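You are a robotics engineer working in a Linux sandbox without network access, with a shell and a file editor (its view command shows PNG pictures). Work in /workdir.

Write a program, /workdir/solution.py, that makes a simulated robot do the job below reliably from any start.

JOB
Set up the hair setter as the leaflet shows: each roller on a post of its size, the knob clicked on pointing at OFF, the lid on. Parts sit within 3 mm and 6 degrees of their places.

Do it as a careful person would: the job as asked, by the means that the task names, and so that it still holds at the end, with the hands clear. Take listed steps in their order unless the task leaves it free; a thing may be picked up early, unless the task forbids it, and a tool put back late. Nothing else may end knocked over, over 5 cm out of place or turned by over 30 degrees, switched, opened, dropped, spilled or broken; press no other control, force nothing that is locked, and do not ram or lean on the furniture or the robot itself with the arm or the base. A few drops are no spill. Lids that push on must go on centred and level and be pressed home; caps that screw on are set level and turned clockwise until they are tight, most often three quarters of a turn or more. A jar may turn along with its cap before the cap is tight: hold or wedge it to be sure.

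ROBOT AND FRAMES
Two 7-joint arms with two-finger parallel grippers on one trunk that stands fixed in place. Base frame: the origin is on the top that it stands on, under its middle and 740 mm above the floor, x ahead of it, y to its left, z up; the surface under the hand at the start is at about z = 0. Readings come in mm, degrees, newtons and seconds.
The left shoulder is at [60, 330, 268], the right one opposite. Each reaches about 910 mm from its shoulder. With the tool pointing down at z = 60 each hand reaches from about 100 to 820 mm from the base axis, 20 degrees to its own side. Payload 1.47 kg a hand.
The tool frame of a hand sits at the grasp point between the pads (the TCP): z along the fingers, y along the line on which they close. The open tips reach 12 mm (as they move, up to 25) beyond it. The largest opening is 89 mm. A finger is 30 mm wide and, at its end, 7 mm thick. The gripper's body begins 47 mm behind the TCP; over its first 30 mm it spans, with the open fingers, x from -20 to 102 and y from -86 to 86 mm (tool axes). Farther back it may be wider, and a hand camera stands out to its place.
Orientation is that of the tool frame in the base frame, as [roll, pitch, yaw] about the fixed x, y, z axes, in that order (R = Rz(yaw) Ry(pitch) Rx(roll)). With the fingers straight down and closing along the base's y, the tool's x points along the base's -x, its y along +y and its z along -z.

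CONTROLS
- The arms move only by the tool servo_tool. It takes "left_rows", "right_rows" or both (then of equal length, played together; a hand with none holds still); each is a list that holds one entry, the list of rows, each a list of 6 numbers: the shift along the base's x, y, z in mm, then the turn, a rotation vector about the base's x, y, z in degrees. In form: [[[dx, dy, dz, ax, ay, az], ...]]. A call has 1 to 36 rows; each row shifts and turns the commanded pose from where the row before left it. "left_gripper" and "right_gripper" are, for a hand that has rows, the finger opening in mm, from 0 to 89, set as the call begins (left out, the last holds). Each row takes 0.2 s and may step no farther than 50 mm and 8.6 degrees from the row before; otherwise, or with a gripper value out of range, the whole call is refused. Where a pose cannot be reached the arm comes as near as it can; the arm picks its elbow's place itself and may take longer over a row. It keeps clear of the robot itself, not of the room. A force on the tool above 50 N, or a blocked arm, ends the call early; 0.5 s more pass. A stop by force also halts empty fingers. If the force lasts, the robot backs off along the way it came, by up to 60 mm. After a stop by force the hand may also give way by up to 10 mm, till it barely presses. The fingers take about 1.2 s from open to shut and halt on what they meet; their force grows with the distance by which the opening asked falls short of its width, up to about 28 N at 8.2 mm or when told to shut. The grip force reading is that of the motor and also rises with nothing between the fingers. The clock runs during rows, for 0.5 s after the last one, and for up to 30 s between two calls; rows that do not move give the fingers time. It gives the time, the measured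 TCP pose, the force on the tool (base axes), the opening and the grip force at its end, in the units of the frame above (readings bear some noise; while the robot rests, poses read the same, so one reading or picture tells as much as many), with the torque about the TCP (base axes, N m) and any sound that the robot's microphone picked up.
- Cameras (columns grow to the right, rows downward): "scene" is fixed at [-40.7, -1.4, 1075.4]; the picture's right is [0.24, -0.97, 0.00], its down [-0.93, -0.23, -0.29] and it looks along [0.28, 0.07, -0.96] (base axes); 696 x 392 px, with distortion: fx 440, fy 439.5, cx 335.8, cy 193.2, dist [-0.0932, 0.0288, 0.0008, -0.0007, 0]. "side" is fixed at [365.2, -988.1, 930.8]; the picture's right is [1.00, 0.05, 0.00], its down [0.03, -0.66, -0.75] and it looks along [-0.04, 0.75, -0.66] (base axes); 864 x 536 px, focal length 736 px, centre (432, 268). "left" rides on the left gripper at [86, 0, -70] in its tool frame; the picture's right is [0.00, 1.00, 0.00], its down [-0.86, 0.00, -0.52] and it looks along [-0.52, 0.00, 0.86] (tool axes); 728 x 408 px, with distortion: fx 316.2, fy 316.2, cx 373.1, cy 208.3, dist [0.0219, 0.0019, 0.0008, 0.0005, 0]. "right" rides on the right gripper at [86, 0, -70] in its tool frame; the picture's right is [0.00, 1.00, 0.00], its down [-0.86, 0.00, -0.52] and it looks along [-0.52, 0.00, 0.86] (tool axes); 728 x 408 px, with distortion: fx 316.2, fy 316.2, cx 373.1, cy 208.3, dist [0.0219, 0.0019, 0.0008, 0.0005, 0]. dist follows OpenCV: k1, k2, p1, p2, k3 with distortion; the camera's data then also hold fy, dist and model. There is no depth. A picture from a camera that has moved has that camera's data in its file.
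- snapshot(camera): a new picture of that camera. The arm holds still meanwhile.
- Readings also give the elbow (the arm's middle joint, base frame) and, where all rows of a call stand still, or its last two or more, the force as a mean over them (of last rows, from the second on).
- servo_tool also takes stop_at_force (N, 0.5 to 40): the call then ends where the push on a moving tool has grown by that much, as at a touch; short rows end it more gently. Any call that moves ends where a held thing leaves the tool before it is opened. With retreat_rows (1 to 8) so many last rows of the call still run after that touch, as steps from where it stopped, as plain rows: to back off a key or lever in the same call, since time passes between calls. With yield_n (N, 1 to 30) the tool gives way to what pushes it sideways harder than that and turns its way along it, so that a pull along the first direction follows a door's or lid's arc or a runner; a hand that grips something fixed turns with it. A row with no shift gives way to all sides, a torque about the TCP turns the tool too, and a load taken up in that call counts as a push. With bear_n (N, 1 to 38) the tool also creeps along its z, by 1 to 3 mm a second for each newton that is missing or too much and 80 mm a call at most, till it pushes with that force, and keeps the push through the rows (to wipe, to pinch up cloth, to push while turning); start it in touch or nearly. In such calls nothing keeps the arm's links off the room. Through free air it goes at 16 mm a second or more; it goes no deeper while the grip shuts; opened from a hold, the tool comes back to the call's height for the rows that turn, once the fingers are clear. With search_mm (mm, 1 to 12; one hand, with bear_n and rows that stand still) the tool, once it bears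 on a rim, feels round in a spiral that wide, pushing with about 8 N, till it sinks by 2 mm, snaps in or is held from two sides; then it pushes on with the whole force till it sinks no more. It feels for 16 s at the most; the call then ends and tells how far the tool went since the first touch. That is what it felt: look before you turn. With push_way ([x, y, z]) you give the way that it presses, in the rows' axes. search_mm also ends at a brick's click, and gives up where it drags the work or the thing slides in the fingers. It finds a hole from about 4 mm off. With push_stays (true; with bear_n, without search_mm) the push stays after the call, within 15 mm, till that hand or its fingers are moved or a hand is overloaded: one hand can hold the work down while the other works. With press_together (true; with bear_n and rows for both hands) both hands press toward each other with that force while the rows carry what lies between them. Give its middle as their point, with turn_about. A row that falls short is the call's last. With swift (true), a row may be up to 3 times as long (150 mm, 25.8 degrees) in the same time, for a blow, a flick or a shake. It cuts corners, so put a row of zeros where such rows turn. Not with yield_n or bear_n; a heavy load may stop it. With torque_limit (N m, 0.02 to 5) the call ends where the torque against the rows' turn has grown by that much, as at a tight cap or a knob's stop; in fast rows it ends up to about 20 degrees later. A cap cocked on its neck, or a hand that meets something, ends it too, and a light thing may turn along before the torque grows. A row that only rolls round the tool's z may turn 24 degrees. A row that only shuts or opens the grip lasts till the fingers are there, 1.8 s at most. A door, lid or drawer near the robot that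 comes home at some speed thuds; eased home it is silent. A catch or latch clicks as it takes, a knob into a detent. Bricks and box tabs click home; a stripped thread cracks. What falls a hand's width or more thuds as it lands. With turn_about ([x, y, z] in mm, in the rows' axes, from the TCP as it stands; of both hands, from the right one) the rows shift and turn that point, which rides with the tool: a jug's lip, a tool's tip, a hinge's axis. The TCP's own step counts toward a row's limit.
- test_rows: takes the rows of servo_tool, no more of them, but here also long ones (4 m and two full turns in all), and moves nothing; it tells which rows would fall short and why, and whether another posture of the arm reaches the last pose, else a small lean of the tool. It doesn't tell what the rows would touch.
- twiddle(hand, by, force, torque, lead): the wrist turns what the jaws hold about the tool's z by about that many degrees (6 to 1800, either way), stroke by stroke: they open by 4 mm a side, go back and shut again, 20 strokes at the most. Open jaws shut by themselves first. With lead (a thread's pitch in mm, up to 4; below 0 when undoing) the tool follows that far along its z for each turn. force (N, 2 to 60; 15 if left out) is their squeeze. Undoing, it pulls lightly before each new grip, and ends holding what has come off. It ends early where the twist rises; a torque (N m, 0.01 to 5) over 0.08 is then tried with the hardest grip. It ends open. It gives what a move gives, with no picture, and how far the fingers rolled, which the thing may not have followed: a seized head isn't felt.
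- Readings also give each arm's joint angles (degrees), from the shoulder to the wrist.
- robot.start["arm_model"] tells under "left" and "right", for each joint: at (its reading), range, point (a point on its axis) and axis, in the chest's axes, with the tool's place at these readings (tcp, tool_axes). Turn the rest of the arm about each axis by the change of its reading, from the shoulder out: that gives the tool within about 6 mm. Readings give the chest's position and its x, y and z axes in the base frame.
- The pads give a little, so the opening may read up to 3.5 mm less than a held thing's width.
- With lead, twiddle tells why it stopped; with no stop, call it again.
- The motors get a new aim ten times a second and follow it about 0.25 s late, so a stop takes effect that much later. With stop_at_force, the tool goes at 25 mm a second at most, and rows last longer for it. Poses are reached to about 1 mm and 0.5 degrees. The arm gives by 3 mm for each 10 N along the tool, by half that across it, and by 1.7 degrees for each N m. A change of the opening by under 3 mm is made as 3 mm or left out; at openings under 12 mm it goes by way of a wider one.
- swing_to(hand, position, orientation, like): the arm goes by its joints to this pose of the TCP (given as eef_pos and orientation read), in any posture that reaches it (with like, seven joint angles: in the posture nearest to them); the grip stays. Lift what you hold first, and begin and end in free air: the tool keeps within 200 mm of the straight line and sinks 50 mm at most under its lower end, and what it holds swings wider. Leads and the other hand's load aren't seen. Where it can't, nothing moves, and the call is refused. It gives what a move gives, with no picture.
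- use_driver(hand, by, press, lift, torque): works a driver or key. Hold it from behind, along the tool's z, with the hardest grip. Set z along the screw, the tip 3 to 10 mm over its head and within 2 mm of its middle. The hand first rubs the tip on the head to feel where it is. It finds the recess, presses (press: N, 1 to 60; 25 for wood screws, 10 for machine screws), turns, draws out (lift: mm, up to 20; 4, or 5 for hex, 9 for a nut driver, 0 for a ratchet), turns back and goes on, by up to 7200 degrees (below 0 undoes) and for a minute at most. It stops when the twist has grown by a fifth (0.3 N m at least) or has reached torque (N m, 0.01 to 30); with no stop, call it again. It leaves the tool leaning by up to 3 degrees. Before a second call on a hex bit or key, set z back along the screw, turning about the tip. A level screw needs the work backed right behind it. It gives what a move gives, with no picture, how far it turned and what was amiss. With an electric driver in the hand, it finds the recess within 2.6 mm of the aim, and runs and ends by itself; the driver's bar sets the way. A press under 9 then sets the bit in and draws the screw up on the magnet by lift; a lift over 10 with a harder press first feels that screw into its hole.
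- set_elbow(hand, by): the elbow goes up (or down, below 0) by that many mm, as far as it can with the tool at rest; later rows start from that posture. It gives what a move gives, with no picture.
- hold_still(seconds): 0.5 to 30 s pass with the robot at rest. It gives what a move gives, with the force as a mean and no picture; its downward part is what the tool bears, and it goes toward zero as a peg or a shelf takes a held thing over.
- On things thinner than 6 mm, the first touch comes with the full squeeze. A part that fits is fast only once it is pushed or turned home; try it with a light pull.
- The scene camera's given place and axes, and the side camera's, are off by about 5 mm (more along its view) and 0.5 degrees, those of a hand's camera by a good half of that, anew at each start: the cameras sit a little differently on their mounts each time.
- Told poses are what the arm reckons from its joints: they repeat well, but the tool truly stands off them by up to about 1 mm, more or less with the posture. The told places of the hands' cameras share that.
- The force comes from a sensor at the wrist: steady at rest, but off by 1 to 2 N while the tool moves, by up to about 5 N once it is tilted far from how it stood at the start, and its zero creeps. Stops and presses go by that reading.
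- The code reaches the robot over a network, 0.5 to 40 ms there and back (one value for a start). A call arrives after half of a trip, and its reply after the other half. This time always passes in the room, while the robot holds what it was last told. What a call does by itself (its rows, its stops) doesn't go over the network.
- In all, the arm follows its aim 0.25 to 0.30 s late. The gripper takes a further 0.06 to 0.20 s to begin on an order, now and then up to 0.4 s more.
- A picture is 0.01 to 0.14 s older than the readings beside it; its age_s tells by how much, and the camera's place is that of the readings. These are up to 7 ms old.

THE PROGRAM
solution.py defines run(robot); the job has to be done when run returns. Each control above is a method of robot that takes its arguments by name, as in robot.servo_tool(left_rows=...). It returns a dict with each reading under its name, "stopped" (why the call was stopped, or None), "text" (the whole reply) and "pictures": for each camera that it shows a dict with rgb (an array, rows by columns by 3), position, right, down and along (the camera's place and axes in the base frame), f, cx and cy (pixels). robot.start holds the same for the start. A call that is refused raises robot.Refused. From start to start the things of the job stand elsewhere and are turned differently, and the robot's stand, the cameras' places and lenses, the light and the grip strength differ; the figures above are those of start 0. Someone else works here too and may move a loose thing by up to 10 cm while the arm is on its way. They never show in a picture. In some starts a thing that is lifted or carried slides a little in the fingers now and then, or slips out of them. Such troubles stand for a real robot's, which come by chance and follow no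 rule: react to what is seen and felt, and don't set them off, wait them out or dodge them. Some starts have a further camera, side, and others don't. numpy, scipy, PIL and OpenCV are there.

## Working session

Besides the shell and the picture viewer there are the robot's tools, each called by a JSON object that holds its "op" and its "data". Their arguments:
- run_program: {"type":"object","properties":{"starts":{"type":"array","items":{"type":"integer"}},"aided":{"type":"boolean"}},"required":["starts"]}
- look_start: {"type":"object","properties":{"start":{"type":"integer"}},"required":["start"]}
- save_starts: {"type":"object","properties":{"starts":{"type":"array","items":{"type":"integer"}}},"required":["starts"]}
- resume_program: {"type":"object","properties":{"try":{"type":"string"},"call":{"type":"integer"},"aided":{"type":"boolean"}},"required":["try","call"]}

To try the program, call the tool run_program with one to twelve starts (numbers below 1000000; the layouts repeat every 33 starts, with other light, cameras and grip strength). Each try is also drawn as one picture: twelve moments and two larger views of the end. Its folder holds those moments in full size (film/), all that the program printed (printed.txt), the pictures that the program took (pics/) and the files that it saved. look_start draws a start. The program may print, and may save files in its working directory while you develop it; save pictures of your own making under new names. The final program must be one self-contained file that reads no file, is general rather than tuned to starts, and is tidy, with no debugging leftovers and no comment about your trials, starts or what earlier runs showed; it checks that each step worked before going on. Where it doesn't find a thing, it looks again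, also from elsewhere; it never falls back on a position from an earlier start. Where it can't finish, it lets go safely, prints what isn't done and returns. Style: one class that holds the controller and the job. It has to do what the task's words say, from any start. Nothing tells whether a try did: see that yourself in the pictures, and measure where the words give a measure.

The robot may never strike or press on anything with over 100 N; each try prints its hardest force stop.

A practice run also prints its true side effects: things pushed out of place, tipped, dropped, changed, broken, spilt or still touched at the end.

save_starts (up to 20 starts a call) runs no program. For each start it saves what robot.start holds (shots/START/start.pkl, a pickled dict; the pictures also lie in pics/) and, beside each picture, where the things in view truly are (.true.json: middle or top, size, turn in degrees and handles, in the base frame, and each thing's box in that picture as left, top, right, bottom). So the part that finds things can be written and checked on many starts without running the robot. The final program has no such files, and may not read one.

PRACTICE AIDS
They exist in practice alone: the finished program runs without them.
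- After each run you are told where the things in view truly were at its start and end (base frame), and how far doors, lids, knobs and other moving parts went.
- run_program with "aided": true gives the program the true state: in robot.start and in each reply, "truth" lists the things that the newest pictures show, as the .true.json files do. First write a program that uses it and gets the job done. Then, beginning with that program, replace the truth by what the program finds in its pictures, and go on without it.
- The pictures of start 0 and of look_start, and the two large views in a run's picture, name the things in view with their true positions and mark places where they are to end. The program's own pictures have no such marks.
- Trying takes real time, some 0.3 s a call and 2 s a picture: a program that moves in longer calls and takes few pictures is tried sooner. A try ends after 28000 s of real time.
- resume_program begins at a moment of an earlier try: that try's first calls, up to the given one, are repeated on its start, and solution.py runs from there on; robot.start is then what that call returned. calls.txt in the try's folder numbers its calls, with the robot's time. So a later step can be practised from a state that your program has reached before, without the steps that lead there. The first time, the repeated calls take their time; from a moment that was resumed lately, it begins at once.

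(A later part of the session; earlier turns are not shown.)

```bash
cd /workdir && sed -n 620,1165p solution.py
```

```text
def edge_points(points, along, out, contrast):
    return np.concatenate(np.broadcast_arrays(points, along, out, np.array(contrast, float)), -1)


def line_edges(start, end, spacing, out, contrast):
    start, end = np.array(start, float), np.array(end, float)
    return edge_points(np.linspace(start, end, int(length(end - start) / spacing) + 2), end - start, out, contrast)


def ring_edges(radius, z, count, contrast, x=0., y=0.):
    out = circle(1, 0, count)
    return edge_points(circle(radius, z, count, x, y), np.cross(UP, out), out, contrast)


def frame_edges(half_x, half_y, z, spacing, contrast):
    points, out = rectangle(half_x, half_y, z, spacing)
    return edge_points(points, np.cross(UP, out), out, contrast)


def grazing_normals(eye, radius):
    """A circle's two normals at which the lines of sight from the eye graze it."""
    aside = np.arccos(min(1, radius / max(length(eye), 1e-6)))
    angles = np.arctan2(eye[1], eye[0]) + np.array([aside, -aside])
    return np.stack([np.cos(angles), np.sin(angles)], 1) if aside > .3 else []


def cylinder_edges(eye, radius, low, high, contrast, spacing=3.):
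    """The outline of an upright cylinder as the eye sees it."""
    found = []
    for z, end_shows in ((low, eye[2] < low), (high, eye[2] > high)):
        ring = ring_edges(radius, z, int(2 * np.pi * radius / spacing), contrast)
        found.append(ring[(ring[:, 6:8] @ eye[:2] > radius) != end_shows])
    for x, y in grazing_normals(eye[:2], radius):
        found.append(line_edges((radius * x, radius * y, low + 1), (radius * x, radius * y, high - 1), 1.5 * spacing,
                                (x, y, 0), contrast))
    return np.concatenate(found)


def box_edges(eye, low, high, rounding, contrast, spacing=6.):
    """The outline of a box with rounded edges as the eye sees it."""
    corners = np.array([low, high], float) + [[rounding], [-rounding]]
    found = []
    for axis, first, second in product(range(3), (0, 1), (0, 1)):
        across = [(axis + 1) % 3, (axis + 2) % 3]
        corner = corners[(first, second), across]
        for normal in grazing_normals(eye[across] - corner, rounding):
            if (normal * [first - .5, second - .5] >= 0).all():
                ends, out = corners + [[3], [-3]], np.zeros(3)
                ends[:, across], out[across] = corner + rounding * normal, normal
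                found.append(line_edges(*ends, spacing, out, contrast))
    return np.concatenate(found)


def in_sight(view, points, solids):
    """Whether no solid stands between the points and the camera."""
    ray = points[:, None] + unit(view.pose[:3, 3] - points)[:, None] * np.geomspace(4, 150, 26)[:, None]
    return (distance(ray, solids, 5) > np.linspace(0, 2, 26)).all(1)


def edge_responses(view, pose, shape, screens, reach):
    """Looks across each edge point of a shape in steps of half a pixel, up to the reach in pixels.

    Gives the drop at each step, and by how many pixels a shift and turn of the pose moves each point."""
    edges = shape(view, carry(np.linalg.inv(pose), [view.pose[:3, 3]])[0])
    edges = edges[in_sight(view, carry(pose, edges[:, :3]), screens)]
    if not len(edges):
        return np.zeros((0, 4 * reach + 1)), np.zeros((0, 6))
    sight = (carry(pose, edges[:, :3]) - view.pose[:3, 3]) @ pose[:3, :3]
    normal = unit(np.cross(edges[:, 3:6], sight))
    normal *= np.sign((normal * edges[:, 6:9]).sum(1))[:, None]
    pixel = length(sight)[:, None] / view.lens[0, 0]
    steps = np.arange(-reach - 1, reach + 1.1, .5)[:, None]
    pixels = project(view, carry(pose, edges[:, None, :3] + (normal * pixel)[:, None] * steps))
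    values, free = sample(view.channels, pixels), sample(view.free, pixels) > .99
    change, weights = values[:, :-4] - values[:, 4:], edges[:, None, 9:]
    drops = np.where(weights.any(-1), (change * weights).sum(-1), length(change * (8, 8, 3)) - .12)
    drops *= free[:, :-4] & free[:, 4:]
    shown = free[:, 2 * reach:2 * reach + 5].all(1)
    motion = np.stack([normal, np.radians(np.cross(edges[:, :3], normal))], 1) @ pose[:3, :3].T
    return drops[shown], (motion.reshape(-1, 6) / pixel)[shown]


def all_responses(views, pose, shape, screens, reach):
    return map(np.concatenate, zip(*[edge_responses(view, pose, shape, screens, reach) for view in views]))


def search_level(views, pose, shape, screens, shift, turn):
    """The pose, within a level shift and a turn about the vertical, whose edges fit best."""
    reach = 36
    drops, motion = all_responses(views, pose, shape, screens, reach)
    if not len(drops):
        return pose
    scores = cv2.blur(np.tanh(2 * drops).astype(np.float32), (3, 1))
    shifts = np.arange(-shift, shift + .1, 1.)
    steps = np.array(list(product(shifts, shifts, [0], [0], [0], np.arange(-turn, turn + .1, .5))))
    columns = np.clip(np.rint(2 * (steps @ motion.T + reach)).astype(int), 0, 4 * reach)
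    return nudged(pose, steps[scores[np.arange(len(scores)), columns].sum(1).argmax()])


def fit_shape(views, guess, shape, screens, spread):
    """Fits a shape's pose to the edges near it. The spread tells how far the guess may be off in its six ways.

    Gives the pose, the share and the count of edge points that fit, the merit (that count less the others), and the
    doubt in each of the six ways."""
    total, firmness = np.zeros(6), np.diag(1 / np.square(spread))
    for tolerance in (3, 2, 1.4, 1, .8):
        reach = int(2 * tolerance + 2)
        drops, motion = all_responses(views, nudged(guess, total), shape, screens, reach)
        before, here, after = drops[:, :-2], drops[:, 1:-1], drops[:, 2:]
        offsets = np.arange(.5 - reach, reach, .5) + (after - before) / np.maximum(2 * here - before - after, 1e-6) / 4
        strength = np.tanh(2 * here) * ((here >= before) & (here > after) & (here > .15))
        step, rows = np.zeros(6), np.arange(len(drops))
        for _ in range(4):
            trust = strength / (1 + ((offsets - (motion @ step)[:, None]) / (1.5 * tolerance)) ** 2) ** 2
            best = trust.argmax(1)
            weighted = motion * trust[rows, best][:, None]
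            normal = weighted.T @ motion + firmness
            step = np.linalg.solve(normal, weighted.T @ offsets[rows, best] - firmness @ total)
        total += step
    fits = (np.abs(offsets[rows, best] - motion @ step) < 1.2) & (strength[rows, best] > 0)
    return Record(pose=nudged(guess, total), share=fits.sum() / max(len(fits), 1), count=fits.sum(),
                  merit=2 * fits.sum() - len(fits), doubt=np.sqrt(np.linalg.inv(normal).diagonal()))


def setter_shape(_, eye):
    """The edges of the setter's body, plate, rim, ring, dial dots and post tops."""
    dark, bright = (0, 0, -5), (0, 0, 5)
    found = [frame_edges(*PLATE_HALF, DECK, 3, dark), box_edges(eye, BODY_LOW, BODY_HIGH, ROUNDING, (10, 0, 0)),
             ring_edges(RING_RADII[0], RING_TOP, 30, dark, *RING), frame_edges(*RIM_HALF, RIM, 9, dark),
             ring_edges(RING_RADII[1], RING_TOP, 30, bright, *RING),
             frame_edges(*np.add(RIM_HALF, WALL), RIM, 9, bright)]
    for k, (x, y, _) in enumerate(np.roll(circle(DIAL_RADIUS, 0, 8, *SHAFT)[::-1], 2, 0)[:7]):
        found.append(ring_edges(1.1 + .1 * k, DECK + .4, 8, dark, x, y))
    for kind, column in product(ROLLERS, POST_COLUMNS):
        ring = ring_edges(PARTS[kind].post_flat, POST_TOP, 12, (-4, 8, 2), column, PARTS[kind].row)
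        found.append(ring[(ring[:, 6:9] * unit(eye - ring[:, :3])).sum(1) < -.25])
    return np.concatenate(found)


def finger_shape(view, _):
    """The fingers' outline, in the frame of the hand's camera as it is told."""
    dark = (0, 0, -3)
    lines = [((15, 3, -1.1), (15, 6, -1.1), .5, (1, 0, 1)), ((16, 7, -2), (16, 7, -14), 1.3, (0, 1, 0)),
             ((-14.6, .1, -6), (-14.6, .1, -26), 1.5, (0, -1, 0)), ((-10, .1, -.9), (10, .1, -.9), 1.9, (0, -1, 1)),
             ((8, 13.9, -16), (8, 13.9, -26), 1.3, (0, 1, 0))]
    one = np.concatenate([line_edges(*line, dark) for line in lines])
    one[:, 1:3] += view.opening / 2, tip_reach(view.opening)
    both = np.concatenate([one, one * ([1, -1, 1] * 3 + [1, 1, 1])])
    tool = np.linalg.inv(view.pose) @ view.tool
    return edge_points(carry(tool, both[:, :3]), both[:, 3:6] @ tool[:3, :3].T, both[:, 6:9] @ tool[:3, :3].T, dark)


def thing_shape(kind, pose):
    """The outline of a thing in about this pose, and the marks on its top."""
    part, on_table = PARTS[kind], pose[2, 3] < 5
    hue = np.r_[6 * unit(np.array(HUES[part.colour])), 0]
    radius, top = part.radius - {'knob': .6, 'holder': .1, 'lid': 1.2}.get(kind, .25), part.height - .2

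    def shape(_, eye):
        outline = cylinder_edges(eye, radius, 1 if kind == 'holder' else 0, top, hue, 2.)
        brim = ring_edges(radius, top, 30, hue / 2 + (0, 0, 4))
        near = brim[:, 6:8] @ eye[:2] > radius
        marks = []
        if kind in ROLLERS:
            outline[outline[:, 5] != 0, :2] *= 1 - .5 / radius
            marks = [ring_edges(3, top + .3, 20, (0, 0, 2) - hue / 2), brim[near & (lean_of(pose) < 30)]]
        elif kind == 'holder':
            marks = [ring_edges(22, top, 40, (0, 0, -4))]
        elif kind == 'knob':
            outline[:, 9:] = np.where(outline[:, 2:3] < top, (4, 0, -3), (10, 0, -1))
            marks = [line_edges((2, y, top + .7), (13, y, top + .7), 1, (0, y, 0), (0, 0, 3)) for y in (1.6, -1.6)]
        else:
            box = box_edges(eye, (-LID_HALF[0], -LID_HALF[1], -.5), (*LID_HALF, LID_TOP), 1.5, (14, 4, -3), 4.)
            foot = ring_edges(14.2, LID_TOP + .7, 40, (6, 0, -2))
            outline = np.concatenate([box[on_table | (box[:, 2] > LID_TOP - 3)],
                                      foot[foot[:, 6:8] @ unit(eye[:2]) > .3],
                                      ring_edges(radius, top, 30, (6, 0, -1))[~near]])
        if part.colour == 'brown' and not on_table:
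            outline[:, 9:] = ANY_CHANGE
        return np.concatenate([outline] + (marks if eye[2] > top + 25 else []))
    return shape


def turned_to_mark(views, kind, pose):
    """Turns a knob's or holder's pose till its stripes lie on bright ones in the views."""
    if kind not in STRIPES:
        return pose
    z, width, stripes = STRIPES[kind]
    patch = [(x, y, 0) for y in (-width, 0, width) for x in range(-4, 5)]
    points = np.concatenate([carry(make_pose([x, y, z], rot('z', way)), patch) for x, y, way in stripes])
    poses, total = pose @ make_pose(axes=rot('z', np.arange(360))), np.zeros(360)
    for view in [view for view in views if (np.linalg.inv(pose) @ view.pose)[2, 3] > z]:
        pixels = project(view, carry(poses, points)).reshape(360, -1, 3, 9, 2)
        light = sample(view.channels, pixels)[..., 2]
        total += ((light[:, :, 1] - light[:, :, ::2].max(2)) * sample(view.free, pixels).min(2)).sum((1, 2))
    return poses[total.argmax()]


def fit_thing(views, kind, guess, screens, spread=RESTING):
    """Fits a thing near where it is thought to be."""
    shape = thing_shape(kind, guess)
    guess = turned_to_mark(views, kind, search_level(views, guess, shape, screens, 9, 3 * (kind == 'lid')))
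    fit = fit_shape(views, guess, shape, screens, spread)
    fit.pose = unrolled(turned_to_mark(views, kind, fit.pose) if kind == 'holder' else fit.pose)
    return fit


def best_fit(fits):
    return max(fits, key=lambda fit: fit.merit)


def dot_light(views, kind, pose):
    """How much brighter the middle of a roller's top shows than its brim. Its other end has a dark bore there."""
    part, total = PARTS[kind], 0
    rings = carry(pose, [circle(radius, part.height, 12) for radius in (1.5, part.radius - 2.5)])
    for view in [view for view in views if unit(view.pose[:3, 3] - rings[0, 0]) @ pose[:3, 2] > .15]:
        pixels = project(view, rings)
        middle, brim = np.median(sample(view.layers, pixels)[..., 2], 1)
        total += (middle - brim) * sample(view.free, pixels).min()
    return total


def fit_either_way(views, kind, guess, screens, spread=RESTING):
    """Fits a thing, with its ends swapped if its marks clearly say so."""
    fit = fit_thing(views, kind, guess, screens, spread)
    if kind == 'lid':
        return fit
    other = fit_thing(views, kind, fit.pose @ flipped(kind), screens, spread)
    if kind in ROLLERS:
        return other if dot_light(views, kind, other.pose) > dot_light(views, kind, fit.pose) + .15 else fit
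    return other if other.merit > fit.merit + 10 else fit


def fit_fallen(views, kind, spot, screens):
    """Fits a thing at a spot: as resting on the table in any way, or else as leaning anyhow."""
    def best(middle, stances, spread):
        fits = [fit_thing(views, kind, leaning_pose(kind, middle, *stance), screens, spread) for stance in stances]
        possible = [fit for fit in fits if distance(carry(fit.pose, thing_outline(kind)), screens + SURFACE).min() > -5]
        return fit_either_way(views, kind, best_fit(possible or fits).pose, screens, spread)
    fit = best(spot[:2], [(0, 0), (180, 0)] + [(90, yaw) for yaw in range(0, 360, 15)], RESTING)
    if is_sound(fit, .8):
        return fit
    free = best(spot, [(lean, yaw) for lean in range(0, 181, 18)
                       for yaw in np.linspace(0, 360, int(20 * np.sin(np.radians(lean))) + 2)[1:]], ANYHOW)
    return free if free.merit > fit.merit + .2 * free.count else fit


def fit_held(view, kind, held):
    """Fits a thing in the fingers, also where it has slid in them."""
    shape, screens = thing_shape(kind, view.tool @ held), finger_solids(view.tool, view.opening)
    views = [without(unmasked(view), screens, 2)]
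    fit = fit_shape(views, view.tool @ held, shape, screens, (.4, .4, .4, .3, .3, 2))
    if fit.share < .78:
        pad = view.tool @ make_pose([0, 0, tip_reach(view.opening) - PAD])
        guesses = [pad @ make_pose([x, 0, z], rot('y', turn)) @ np.linalg.inv(pad) @ view.tool @ held
                   for x, z, turn in product((0, -4, 4), (0, -4, 4, 8, 12), (0, -4, 4, -9, 9))]
        slid = max((fit_shape(views, guess, shape, screens, (2, 2, 2, 2, 2, 3)) for guess in guesses),
                   key=lambda other: other.share)
        fit = slid if slid.share > fit.share + .12 else fit
    if kind == 'holder':
        turned = turned_to_mark(views, kind, fit.pose)
        fit.pose = turned if length(step_between(fit.pose, turned)) < 9 else fit.pose
    return fit


def is_sound(fit, share=.6):
    return fit.share > share and fit.count > 25


def colour_share(views, kind, pose, screens):
    """How much of a thing's top shows its colour; None where it isn't in view."""
    part = PARTS[kind]
    points = carry(pose, circle(part.radius - (1.5 if kind == 'holder' else 5), part.height, 16))
    shown = seen = 0
    for view in views:
        pixels = project(view, points)
        free = sample(view.free, pixels) * in_sight(view, points, screens)
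        shown += sample(view.colours[part.colour], pixels) @ free
        seen += free.sum()
    return shown / seen if seen > 7 else None


def shows_at(views, kind, pose):
    return ((colour_share(views, kind, pose, []) or 0) > .6
            and any(is_sound(fit_thing([view], kind, pose, []), .75) for view in views))


def find_things(views, table, screens, counts):
    """Finds up to so many upright things of each kind on the table. Each is sure if its edges bear it out."""
    things, rest = [], [without(view, screens, 3) for view in views]
    for kind in ROLLERS + ('holder', 'lid', 'knob'):
        found = [Record(kind=kind, pose=pose, place=None)
                 for pose in find_standing(views if kind in ROLLERS else rest, kind, table, screens, counts[kind])]
        for thing in found if kind == 'lid' else []:
            thing.pose = best_fit(fit_shape(views, pose, thing_shape(kind, pose), screens, (4, 4, .05, .05, .05, 4))
                                  for pose in thing.pose @ make_pose(axes=rot('z', np.arange(0, 180, 6)))).pose
        rest = [without(view, [body for thing in found for body in thing_solids(thing)], 4) for view in rest]
        things += found
    for thing in things:
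        others = [body for other in things if other is not thing for body in thing_solids(other)]
        fits = [fit_thing([view], thing.kind, thing.pose, screens + others) for view in views]
        thing.sure = sum(fit.merit for fit in fits) >= .5 * sum(fit.count for fit in fits)
        if is_sound(best_fit(fits)):
            thing.pose = best_fit(fits).pose
    return things


# ---------------------------------------------------------------- planning

YAWS = np.arange(0, 360, 15)
TILTS = (0, 15, -15, 30, -30, 45, -45, 60, -60)
PAD = 8.                        # from a finger's tip to the middle of its pad
WIDE_PLAY, TIGHT_PLAY = 14, 6   # by how much the fingers open wider than a thing
PEEP_OPENING = 36               # lets the camera see the knob between the fingers
CARRY_HEIGHT = 138.             # of a carried thing's underside
PARKED = np.array([0., -40, 0, 65, 0, 100, 0])
HAND_BODY = hand_spheres(0)[-15:]

# A path is eight tool poses that lead up from a goal; these of them are stations. A way is a path with the hand that
# is to follow it and the arm's posture at its top. A space is what one arm has to keep clear of, and the ways that it
# shuns because they have just failed.
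GOAL, NEAR, CORNER, TOP = 0, 3, 4, 7


def body_spheres(hand, links):
    """Middles and radii of the spheres round an arm and its gripper's body."""
    middles = np.concatenate([arm_spheres(hand, links), carry(links[..., 7, :, :], HAND_BODY[:, :3])], -2)
    return middles, np.r_[ARM_SPHERES[:, 4], HAND_BODY[:, 3]]


def sphere_gaps(tools, spheres, solids):
    """How far spheres that ride on the tool keep from the solids."""
    return (distance(carry(tools, spheres[:, :3]), solids) - spheres[:, 3]).min(-1)


def arm_gaps(space, links):
    """How far the arm keeps from the robot itself, and from all else."""
    middles, radii = body_spheres(space.hand, links)
    link = np.r_[ARM_LINK, np.full(len(HAND_BODY), 7)]

    def some(first, last):
        chosen = (link >= first) & (link <= last)
        return middles[..., chosen, :], radii[chosen]

    def gap(solids, first, last):
        at, size = some(first, last)
        return (distance(at, solids, 130) - size).min(-1)
    own = np.min([gap(TRUNK, 2, 7), gap_between(*some(2, 7), *space.other_arm),
                  gap_between(*some(4, 7), *some(0, 1)), gap_between(*some(7, 7), *some(2, 3))], 0)
    return own, gap(space.solids, 1, 5)


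def all_round(grip, width, toll):
    """A set of grips: a tool pose in a thing's frame, turned about the thing's axis by each of the yaws."""
    return Record(poses=make_pose(axes=rot('z', YAWS)) @ grip, width=width, toll=toll)


def end_grips(thing):
    """Sets of grips on a thing's top end (on its other end, if that is up), ever more tilted from its axis.

    Tilted fingers may stay back from the axis: to clear the table under a lying thing, or what stands behind it."""
    part, lean = PARTS[thing.kind], lean_of(thing.pose)
    variants = [(tilt, 0) for tilt in TILTS]
    if lean <= 50 and part.depth >= 20:
        variants += [(tilt, 7) for tilt in TILTS[1:7]]
    for tilt, back in variants:
        toll = abs(abs(tilt) - 50) if lean > 50 else abs(tilt) * (.6 + abs(tilt) / 75) + 3 * back
        pad = make_pose(UP * (part.height - part.depth + PAD), DOWN @ rot('y', tilt))
        corners = carry(pad, [[15, 0, PAD], [-15, 0, PAD]])
        if lean > 50:
            back = max(0, np.abs(corners[:, 0]).max() + 3 - part.radius)
        shift = [-np.sign(tilt) * back, 0, max(0, 4 - corners[:, 2].min())]
        grip = shifted(pad @ make_pose([0, 0, PAD - tip_reach(2 * part.radius)]), shift)
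        yield all_round(flipped(thing.kind) @ grip if lean >= 115 else grip, 2 * part.radius, toll)


def side_grips(thing):
    """Sets of grips square to a lying thing's axis: across it, or else by its two ends."""
    part = PARTS[thing.kind]
    for turn, shift in product((0, 180, 90, 270), (0, -.5, .5, -1, 1)):
        width, step = (part.height, 9) if turn % 180 else (2 * part.radius, part.height / 3)
        tips = make_pose([min(part.radius - 3.5, 10), 0, part.height / 2], rot('y', 90) @ rot('z', turn))
        yield all_round(tips @ make_pose([shift * step, 0, -tip_reach(width)]), width, turn % 180 / 9 + 5 * abs(shift))


def way_out(goals, height, slanted):
    """Tool poses that lead from goals up to a height, at first straight up or back along the fingers."""
    back = -goals[..., :3, 2] if slanted else UP
    corner = shifted(goals, 60 * back)
    rise = np.maximum(height - corner[..., 2, 3], 10)[..., None] * UP
    return np.stack([shifted(goals, far * back) for far in (0, 10, 20, 35, 60)]
                    + [shifted(corner, share * rise) for share in (.3, .6, 1)], -3)


def approaches(space, paths, spheres, outline):
    """For each path the best posture at its upper end and a cost, or None where arm, hand or load won't pass."""
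    gaps = sphere_gaps(paths, spheres, space.solids + TRUNK)
    moved = outline + (paths[:, 1:] - paths[:, :1])[:, :, None, :3, 3]
    load_gaps = distance(moved, space.solids + TRUNK).min((1, 2))
    trunk_gaps = sphere_gaps(paths, spheres, TRUNK)
    gap_at_rest = np.clip(distance(outline, space.solids + TRUNK).min(), -5, 0)
    passable = (gaps.min(-1) > .5) & (gaps[:, TOP] > 20) & (load_gaps > gap_at_rest - .5) & (trunk_gaps[:, TOP] > 30)
    costs = (3 * np.maximum(9 - gaps.min(-1), 0) + np.maximum(10 - load_gaps, 0)
             + np.maximum(30 - trunk_gaps.min(-1), 0)
             + 4 * np.maximum(35 - sphere_gaps(paths[:, GOAL], spheres[:-len(HAND_BODY)], COLUMNS), 0)
             + np.maximum(25 - sphere_gaps(paths, HAND_BODY, space.solids).min(-1), 0))
    found = [(k, *entry) for k in np.flatnonzero(passable) for entry in zip(*postures(space.hand, paths[k, GOAL]))]
    best = [None] * len(paths)
    if not found:
        return best
    index, joints, aside = map(np.array, zip(*found))
    stations = paths[index][:, [GOAL, NEAR, CORNER, TOP - 1, TOP]]
    trails, kept_up = follow(space.hand, joints, np.swapaxes(stations, 0, 1))
    own, other = arm_gaps(space, link_poses(space.hand, trails))
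    passes = kept_up & (own.min(1) > 8) & (own[:, -1] > 25) & (other.min(1) > 18)
    strain = np.maximum(15 - np.minimum(trails - JOINT_LOW, JOINT_HIGH - trails).min((1, 2)), 0)
    total = (costs[index] + .2 * aside + strain + .7 * np.maximum(70 - trails[..., 3].min(1), 0)
             + .6 * np.maximum(45 - np.minimum(own, other).min(1), 0))
    for way in space.shunned:
        total += 12 * (length(carry(paths[index, GOAL] - way.path[GOAL], [-100 * UP])[:, 0]) < 20)
        total += 20 * (np.abs(trails[:, -1] - way.joints).max(1) < 20)
    for k in np.flatnonzero(passes):
        if best[index[k]] is None or total[k] < best[index[k]].cost:
            best[index[k]] = Record(hand=space.hand, path=paths[index[k]], joints=trails[k, -1], cost=total[k])
    return best


def visits(space, kind, frame, local_grips, opening, may_slant=False):
    """The best approach for each grip on a thing that has, or is to get, the frame's pose."""
    outline = carry(frame, thing_outline(kind))
    spheres = hand_spheres(opening)
    height = max(200, CARRY_HEIGHT + local_grips[0, 2, 3])
    fitting = sphere_gaps(local_grips, spheres, thing_solids(Record(kind=kind, pose=np.eye(4)))) > -.5
    ways = [approaches(space, way_out(frame @ local_grips, height, slanted), spheres, outline)
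            for slanted in {False, may_slant}]
    return [cheapest(pair) if fits else None for fits, *pair in zip(fitting, *ways)]


def cheapest(options):
    return min(filter(None, options), key=lambda option: option.cost, default=None)


def swing_time(start, goal):
    return np.abs(goal - start).max(-1) / 45


def swing_gaps(space, spheres, start, goal):
    """How far arm, hand and load keep from the robot itself and from all else, step by step along a swing."""
    links = link_poses(space.hand, np.linspace(start, goal, int(swing_time(start, goal) * 18) + 3))
    own, other = arm_gaps(space, links)
    tools = links[:, 7]
    own = np.min([own, sphere_gaps(tools, spheres, TRUNK),
                  gap_between(carry(tools, spheres[:, :3]), spheres[:, 3], *space.other_arm)], 0)
    return np.c_[own, np.minimum(other, sphere_gaps(tools, spheres, space.solids))]


def swing_legs(hand, start, goal):
    """Splits a swing into legs on which the tool neither strays nor sinks much."""
    tcp = link_poses(hand, np.linspace(start, goal, 15))[:, 7, :3, 3]
    if length(tcp - np.linspace(tcp[0], tcp[-1], 15)).max() < 150 and tcp[:, 2].min() > tcp[::14, 2].min() - 30:
        return [goal]
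    return swing_legs(hand, start, (start + goal) / 2) + swing_legs(hand, (start + goal) / 2, goal)


def route(space, spheres, goal, margins, variant):
    """Postures to swing through, one after the other, with these margins to the robot and to all else; or None.

    Only variant 0 may be the straight swing."""
    start = space.joints
    at_start, at_goal = np.minimum(swing_gaps(space, spheres, start, goal)[[0, -1]] - 2, margins)

    def is_free(one, other, wanted):
        return (swing_gaps(space, spheres, one, other) > wanted).all()

    def legs(*stops):
        return [leg for pair in zip(stops, stops[1:]) for leg in swing_legs(space.hand, *pair)]
    if at_goal.min() < 10:
        return None
    if not variant and is_free(start, goal, np.minimum(at_start, at_goal)):
        return legs(start, goal)
    chance = np.random.default_rng(variant)
    vias = start + chance.uniform(-.1, 1.1, (3000, 7)) * (goal - start) + chance.normal(0, 20, (3000, 7))
    links, ends = link_poses(space.hand, vias), link_poses(space.hand, [start, goal])
    sound = (in_range(vias) & (links[:, 7, 2, 2] < ends[:, 7, 2, 2].max() + .15) & (links[:, 7, 2, 3] > 200)
             & (links[:, 3, 2, 3] > np.minimum(links[:, 7, 2, 3] + 20, 520)) & (vias[:, 5] > 20) & (vias[:, 3] > 45))
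    vias = vias[sound]
    firsts, lasts = [], []
    for via in vias[np.argsort(length(vias - start) + length(goal - vias) - .3 * links[sound, 7, 2, 3])][::2]:
        reached, leads_on = is_free(start, via, at_start), is_free(via, goal, at_goal)
        if reached and leads_on:
            return legs(start, via, goal)
        firsts += [via] if reached else []
        lasts += [via] if leads_on else []
    for first, last in sorted(product(firsts, lasts), key=lambda pair: swing_time(*pair))[:100]:
        if is_free(first, last, np.minimum(at_start, at_goal)):
            return legs(start, first, last, goal)
    return None


def plan_transfer(spaces, thing, grip_sets, targets, period):
    """The cheapest way to take the thing so that the same hand can put it at one of the targets, or None."""
    options = [(space.toll + grips.toll + 3 * (WIDE_PLAY - play), space, grips, grips.width + play)
               for grips, space, play in product(grip_sets, spaces, (WIDE_PLAY, TIGHT_PLAY))]
    best = Record(cost=np.inf)
    for toll, space, grips, opening in sorted(options, key=lambda option: option[0]):
        if toll + 15 > best.cost:
            break
        takes = visits(space, thing.kind, thing.pose, grips.poses, opening, grips.toll > 0)
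        for target in targets:
            if toll + min([take.cost for take in takes if take], default=np.inf) + 12 >= best.cost:
                break
            puts = visits(space, thing.kind, target, grips.poses, grips.width + TIGHT_PLAY)
            for (i, take), (j, put) in product(enumerate(takes), enumerate(puts)):
                if take and put and (YAWS[i] - YAWS[j]) % period == 0:
                    cost = (toll + take.cost + put.cost + 2 * swing_time(space.joints, take.joints)
                            + 3 * swing_time(take.joints, put.joints))
                    if cost < best.cost:
                        best = Record(cost=cost, thing=thing, target=target, way=take, width=grips.width,
                                      opening=opening)
    return best if best.cost < np.inf else None


def plan_put(space, load, targets, period):
    """The cheapest way to bring what a hand holds to one of the targets, or None."""
    turns = make_pose(axes=rot('z', YAWS[YAWS % period == 0]))
    grips = turns @ np.linalg.inv(load.held)
    return cheapest(Record(cost=way.cost + 3 * swing_time(space.joints, way.joints), way=way, index=index, turn=turn)
                    for index, target in enumerate(targets)
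                    for way, turn in zip(visits(space, load.kind, target, grips, load.width + TIGHT_PLAY), turns)
                    if way)


def plan_press(spaces, pose):
    """The cheapest way to set the shut finger tips on the knob, or else their edge on its middle; or None."""
    part = PARTS['knob']
    for tilt in TILTS[:5]:
        touch = make_pose(UP * part.height, DOWN @ rot('y', tilt)) @ make_pose([14 * np.sign(tilt), 0, -tip_reach(0)])
        touches = make_pose(axes=rot('z', YAWS)) @ touch
        plan = cheapest(Record(cost=space.toll + way.cost + 6 * swing_time(space.joints, way.joints), way=way)
                        for space in spaces for way in visits(space, 'knob', pose, touches, PEEP_OPENING) if way)
        if plan:
            return plan
    return None
```

```bash
cd /workdir && sed -n 1165,1480p solution.py
```

```text
# ---------------------------------------------------------------- the job

CAMERA_IN_TOOL = make_pose([85.5, 0, -70.5], rot('y', -31) @ rot('z', 90))
LOOKOUTS = ((300, 250), (300, -250), (400, 90), (400, -90), (280, 480), (280, -480))
UNKNOWN_ROOM = [solid(np.eye(4), (0, 900), (-900, 900), (0, 110)), solid(np.eye(4), (520, 900), (-900, 900), (0, 280))]
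NAMES = {'knob': 'knob', 'holder': 'clip holder', 'lid': 'lid', **{kind: kind + ' roller' for kind in ROLLERS}}


class HairSetterJob:
    """Holds what is known of the table, moves the arms and works through the leaflet."""

    def __init__(self, robot):
        self.robot, self.state = robot, robot.start
        self.tool_in_camera = {hand: np.linalg.inv(camera_pose(robot.start['pictures'][hand])) @ self.tool(hand)
                               for hand in HANDS}
        self.mounts, self.tones = {}, {}
        self.room, self.table, self.setter = UNKNOWN_ROOM, None, None
        self.things, self.load, self.clicked = [], None, False
        self.way, self.shunned = None, []

    # ------------------------------------------------------------ readings and moves

    def call(self, control, **arguments):
        """Uses a control, keeps its readings, listens for the knob's click and tells why it was stopped, if it was."""
        self.state = getattr(self.robot, control)(**arguments)
        self.clicked |= any(line.startswith('heard') and 'snap' in line for line in self.state['text'].splitlines())
        load = self.load
        if load and not self.grips(load.hand, load.width):
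            self.load = None
            raise RuntimeError(f'the {NAMES[load.kind]} has left the fingers')
        return self.state['stopped']

    def tool(self, hand):
        axes = Rotation.from_euler('xyz', self.state[hand + '_orientation'], degrees=True).as_matrix()
        return make_pose(self.state[hand + '_eef_pos'], axes)

    def joints(self, hand):
        return np.array(self.state[hand + '_joint angles']) * joint_signs(hand)

    def opening(self, hand):
        return self.state[hand + '_opening']

    def grips(self, hand, width):
        return abs(self.opening(hand) - width + 1) < 4

    def rows(self, hand, goals):
        rows = []
        for start, goal in zip([self.tool(hand), *goals], goals):
            step = step_between(start, goal)
            count = int(max(length(step[:3]) / 35, length(step[3:]) / 8)) + 1
            rows += [(step / count).tolist()] * count
        return rows

    def move(self, hand, goals, rest=0, opening=None, **limits):
        """Goes in straight lines through the tool poses, then rests for so many rows. Only limits may stop it."""
        arguments = {hand + '_rows': [self.rows(hand, goals) + [[0.] * 6] * rest]}
        if opening is not None:
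            arguments[hand + '_gripper'] = float(opening)
        if self.call('servo_tool', **arguments, **limits) and not limits:
            raise RuntimeError('a move was stopped')

    def set_fingers(self, hand, opening):
        if abs(self.opening(hand) - opening) > 1:
            self.move(hand, [], rest=2, opening=opening)

    def swing(self, hand, joints):
        """Swings the arm straight to a posture. Tells whether the robot agreed to."""
        if swing_time(self.joints(hand), joints) < .01:
            return True
        tool = link_poses(hand, joints)[7]
        angles = Rotation.from_matrix(tool[:3, :3]).as_euler('xyz', degrees=True)
        try:
            stopped = self.call('swing_to', hand=hand, position=tool[:3, 3].tolist(), orientation=angles.tolist(),
                                like=(joints * joint_signs(hand)).tolist())
        except self.robot.Refused:
            return False
        if stopped:
            raise RuntimeError('the arm was stopped on its way')
        return True

    def travel(self, hand, goal):
        """Brings the arm to a posture, round all that is known. Tells whether there was a way."""
        spheres = hand_spheres(self.opening(hand))
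        if self.load and self.load.hand == hand:
            outline = carry(self.load.held, thing_outline(self.load.kind))
            spheres = np.r_[spheres, np.c_[outline, np.ones(len(outline))]]
        for variant, margins in product(range(2), ((40, 22), (22, 16))):
            legs = route(self.space(hand), spheres, goal, margins, variant)
            if legs and all(self.swing(hand, joints) for joints in legs):
                return True
        return False

    def park(self, hand):
        return swing_time(self.joints(hand), PARKED) < .1 or self.travel(hand, PARKED)

    def hover(self, way, opening=None):
        """Brings the hand to the upper end of a way, with the other arm parked."""
        self.way = way
        self.park(other_hand(way.hand))
        if opening is not None:
            self.set_fingers(way.hand, opening)
        if not self.travel(way.hand, way.joints):
            raise RuntimeError('the arm has no free way')
        self.move(way.hand, way.path[[TOP]], rest=1)

    def adopt(self, path, opening, but=None):
        """Makes a corrected path that of the present way, if the hand has room on it and the arm reaches."""
        hand = self.way.hand
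        space = self.space(hand, but)
        trail, kept_up = follow(hand, space.joints[None], path[::-1])
        if not (kept_up.all() and np.min(arm_gaps(space, link_poses(hand, trail))) > 4
                and sphere_gaps(path, hand_spheres(opening), space.solids + TRUNK).min() > -.5):
            return False
        verdict = self.robot.test_rows(**{hand + '_rows': [self.rows(hand, path[[TOP, CORNER, GOAL]])]})
        if 'fall short' in verdict['text']:
            self.shunned.append(self.way)
            return False
        self.way.path = path
        return True

    def back_off(self):
        """Goes up along what is left of the present way."""
        if self.way:
            height = self.tool(self.way.hand)[2, 3]
            above = [pose for pose in self.way.path[[NEAR, CORNER, TOP]] if pose[2, 3] > height + 8]
            if above:
                self.move(self.way.hand, above, rest=1)

    # ------------------------------------------------------------ what stands where

    def thing_solids(self, but=None):
        return [body for thing in self.things if thing is not but for body in thing_solids(thing)]

    def screens(self, but=None):
        """The setter and all things except that one."""
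        return ([] if self.setter is None else setter_solids(self.setter)) + self.thing_solids(but)

    def space(self, hand, but=None, other_parked=False):
        """What planning needs to know for one arm."""
        other = other_hand(hand)
        links = link_poses(other, PARKED if other_parked else self.joints(other))
        middles, radii = body_spheres(other, links)
        fingers = carry(links[7], [[0, 30, -15], [0, -30, -15]])
        shunned = [way for way in self.shunned if way.hand == hand]
        return Record(hand=hand, joints=self.joints(hand), solids=SURFACE + self.room + self.screens(but),
                      other_arm=(np.r_[middles, fingers], np.r_[radii, 45, 45]),
                      toll=3 * swing_time(self.joints(other), PARKED) + 5 * len(shunned), shunned=shunned)

    def spaces(self, but=None):
        return [self.space(hand, but, other_parked=True) for hand in HANDS]

    def neighbours(self, thing, reach):
        """The things within reach of a thing, the nearest first."""
        def apart(other):
            return length(middle_of(other)[:2] - middle_of(thing)[:2])
        return sorted((other for other in self.things if other is not thing and apart(other) < reach), key=apart)

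    def has_fallen(self, thing):
        """Whether a thing stands neither on the table nor at a place of its kind."""
        at_place = any(length((self.setter @ place - thing.pose)[:2, 3]) < 9 for place in places(thing.kind))
        return lean_of(thing.pose) > 25 or thing.pose[2, 3] > 20 and not at_place

    def home(self, kind, place):
        return levelled(self.setter @ places(kind)[place])

    def open_places(self, kind):
        taken = {thing.place for thing in self.things if thing.kind == kind}
        return [place for place in range(PARTS[kind].count) if place not in taken]

    def targets(self, kind):
        return [self.home(kind, place) for place in self.open_places(kind)]

    def resting_poses(self, thing, lean):
        """Poses, upright or lying, on free parts of the table; none of them is much like the thing's present one."""
        points = ground((180, 520), (-640, 641), 20, 25).reshape(-1, 3)
        size = np.hypot(*LID_HALF) if thing.kind == 'lid' else 35
        room = distance(points, self.room + self.screens(thing) + TRUNK, size + 110) - size
        differs = (length((points - thing.pose[:3, 3])[:, :2]) > 70) | (abs(lean - lean_of(thing.pose)) > 25)
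        free = (room > 8) & on_top(self.table, points, size + 60) & differs
        worth, chosen = room - .12 * length(points - [340, 0, 25]), []
        while free.any() and len(chosen) < 5:
            chosen.append(points[free][worth[free].argmax()])
            free &= length(points - chosen[-1]) > 150
        return [leaning_pose(thing.kind, point[:2], lean, yaw)
                for point in chosen for yaw in (YAWS[::6] if lean else [0])]

    # ------------------------------------------------------------ looking

    def look(self, hand):
        """A picture of the hand's camera, in which the arms and their load are hidden."""
        view = make_view(self.robot.snapshot(camera=hand)['pictures'][hand])
        view.tool, view.opening = view.pose @ self.tool_in_camera[hand], self.opening(hand)
        view.pose = view.pose @ self.mounts.get(hand, np.eye(4))
        for arm in HANDS:
            spheres = hand_spheres(self.opening(arm))
            hide_spheres(view, arm_spheres(arm, link_poses(arm, self.joints(arm))), ARM_SPHERES[:, 4] + 8)
            hide_spheres(view, carry(self.tool(arm), spheres[:, :3]), spheres[:, 3] + (1.5 if arm == hand else 10))
        if self.load:
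            pose = self.tool(self.load.hand) @ self.load.held
            view = without(view, thing_solids(Record(kind=self.load.kind, pose=pose))[:1], 2)
        if hand not in self.tones:
            self.tones[hand] = table_tone(view)
        sort_colours(view, self.tones[hand])
        return view

    def look_down(self, x, y):
        """Two pictures from high over a point, with the fingers open and nearly shut; none if there is no way."""
        hand, camera = HANDS[y < 0], make_pose([x, y, 620], rot('z', 90) @ DOWN)
        if self.load and self.load.hand == hand:
            return [self.look(hand)]
        options = postures(hand, camera @ np.linalg.inv(CAMERA_IN_TOOL))[0][:2]
        if not any(self.travel(hand, joints) for joints in options):
            if self.load or not (self.park(other_hand(hand)) and any(self.travel(hand, joints) for joints in options)):
                return []
        views = []
        for opening in (89, 16):
            self.move(hand, [], rest=2, opening=opening)
            views.append(self.look(hand))
        if hand not in self.mounts:
            self.calibrate(hand, views)
        return views

    def calibrate(self, hand, views):
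        """Finds how the camera truly sits on its mount, from where it sees the fingers."""
        told, bare = views[0].pose, [unmasked(view) for view in views]
        guesses = [search_level(bare, shifted(told, UP * z), finger_shape, [], 11, 0) for z in range(-12, 13, 3)]
        fit = best_fit(fit_shape(bare, guess, finger_shape, [], (6, 6, 6, .2, .2, .4)) for guess in guesses)
        self.mounts[hand] = np.linalg.inv(fit.pose) @ told
        for view in views:
            view.pose = view.pose @ self.mounts[hand]

    def survey(self):
        """Looks the table over, from more and more places while something is missing."""
        views = []
        for number, lookout in enumerate(LOOKOUTS):
            fresh = self.look_down(*lookout)
            views += [without(view, TRUNK[:-1], 4) for view in fresh]
            if number and fresh and self.take_stock(views):
                return
        if self.setter is None:
            raise RuntimeError('the setter is not to be seen')

    def take_stock(self, views):
        """Finds the room, the setter and the things. Tells whether all are there."""
        if self.load:
            return self.locate_setter(views)
        if self.setter is None:
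            self.table = find_table(views)
        leaflet = find_leaflet(views, self.table)
        views = [without(view, leaflet, 0) for view in views]
        if not self.locate_setter(views):
            return False
        self.room = wall_solids(self.table) + (leaflet or UNKNOWN_ROOM[1:])
        self.things = [thing for thing in self.things if thing.place is not None and not self.has_gone(views, thing)]
        found = find_things(views, self.table, self.screens(), self.missing())
        unsure = [thing for thing in found if self.doubts(thing)]
        self.things += [thing for thing in found if not self.doubts(thing)]
        unsure = [thing for thing in unsure if not self.examine(thing.kind, thing.pose[:3, 3])]
        for kind in ORDER:
            while self.missing()[kind] and self.find_stray(views, kind):
                pass
        for thing in unsure:
            if self.missing()[thing.kind] and distance(carry(thing.pose, [10 * UP]), self.thing_solids())[0] > 8:
                self.things.append(thing)
        return leaflet and not any(self.missing().values())

    def doubts(self, thing):
        """Whether, after a setback, a thing that seems to stand needs a closer look."""
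        if not self.shunned or thing.kind == 'lid':
            return False
        squat_and_next = thing.kind not in ROLLERS and thing.kind in self.steps_left()[:1]
        tried = any(length((way.path[GOAL] - thing.pose)[:2, 3]) < 25 for way in self.shunned)
        return squat_and_next or tried or not thing.sure

    def find_stray(self, views, kind):
        """Looks for a thing that doesn't stand on the table: at its places, then anywhere. Tells if it found one."""
        known = self.screens() if PARTS[kind].colour == 'brown' else self.thing_solids()
        rest = [without(view, known, 4) for view in views]
        for pose in self.targets(kind):
            if shows_at(rest if kind in ROLLERS else views, kind, pose):
                self.things.append(Record(kind=kind, pose=pose, place=None))
                return True
        spots = [colour_spot(rest, kind, self.table)] + [self.home(kind, 0)[:3, 3]] * bool(self.shunned)
        return any(self.examine(kind, spot) for spot in spots if spot is not None and kind != 'lid')

    def examine(self, kind, spot):
        """Adds the thing of this kind that is near a spot, however it lies. Tells whether there is one."""
        views = self.look_round(spot)
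        known = self.thing_solids() + ([plate_solid(self.setter)] if PARTS[kind].colour == 'brown' else [])
        spot = colour_spot([without(view, known, 4) for view in views], kind, self.table, spot) if views else None
        if spot is None or not is_sound(fit := fit_fallen(views, kind, spot, self.screens() + TRUNK)):
            return False
        self.things.append(Record(kind=kind, pose=fit.pose, place=None))
        return True

    def look_round(self, spot):
        """Slanting pictures of a spot from near by, from up to three sides."""
        hand = HANDS[int(spot[1] < 0)]
        self.park(other_hand(hand))
        self.set_fingers(hand, 89)
        tools = make_pose([*spot[:2], 185], rot('z', YAWS[::2]) @ DOWN) @ make_pose([90 - .7 * spot[2], 0, 0])
        options = [(yaw, joints) for yaw, tool in zip(YAWS[::2], tools) for joints in postures(hand, tool)[0][:1]]
        views = []
        while options and len(views) < 3:
            options.sort(key=lambda option: swing_time(self.joints(hand), option[1]))
            yaw, joints = options.pop(0)
            if self.travel(hand, joints):
                views.append(self.look(hand))
                options = [option for option in options if abs(wrap(option[0] - yaw, 180)) > 45]
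        return views

    def missing(self):
        return {kind: PARTS[kind].count - sum(thing.kind == kind for thing in self.things) for kind in ORDER}

    def has_gone(self, views, thing):
```

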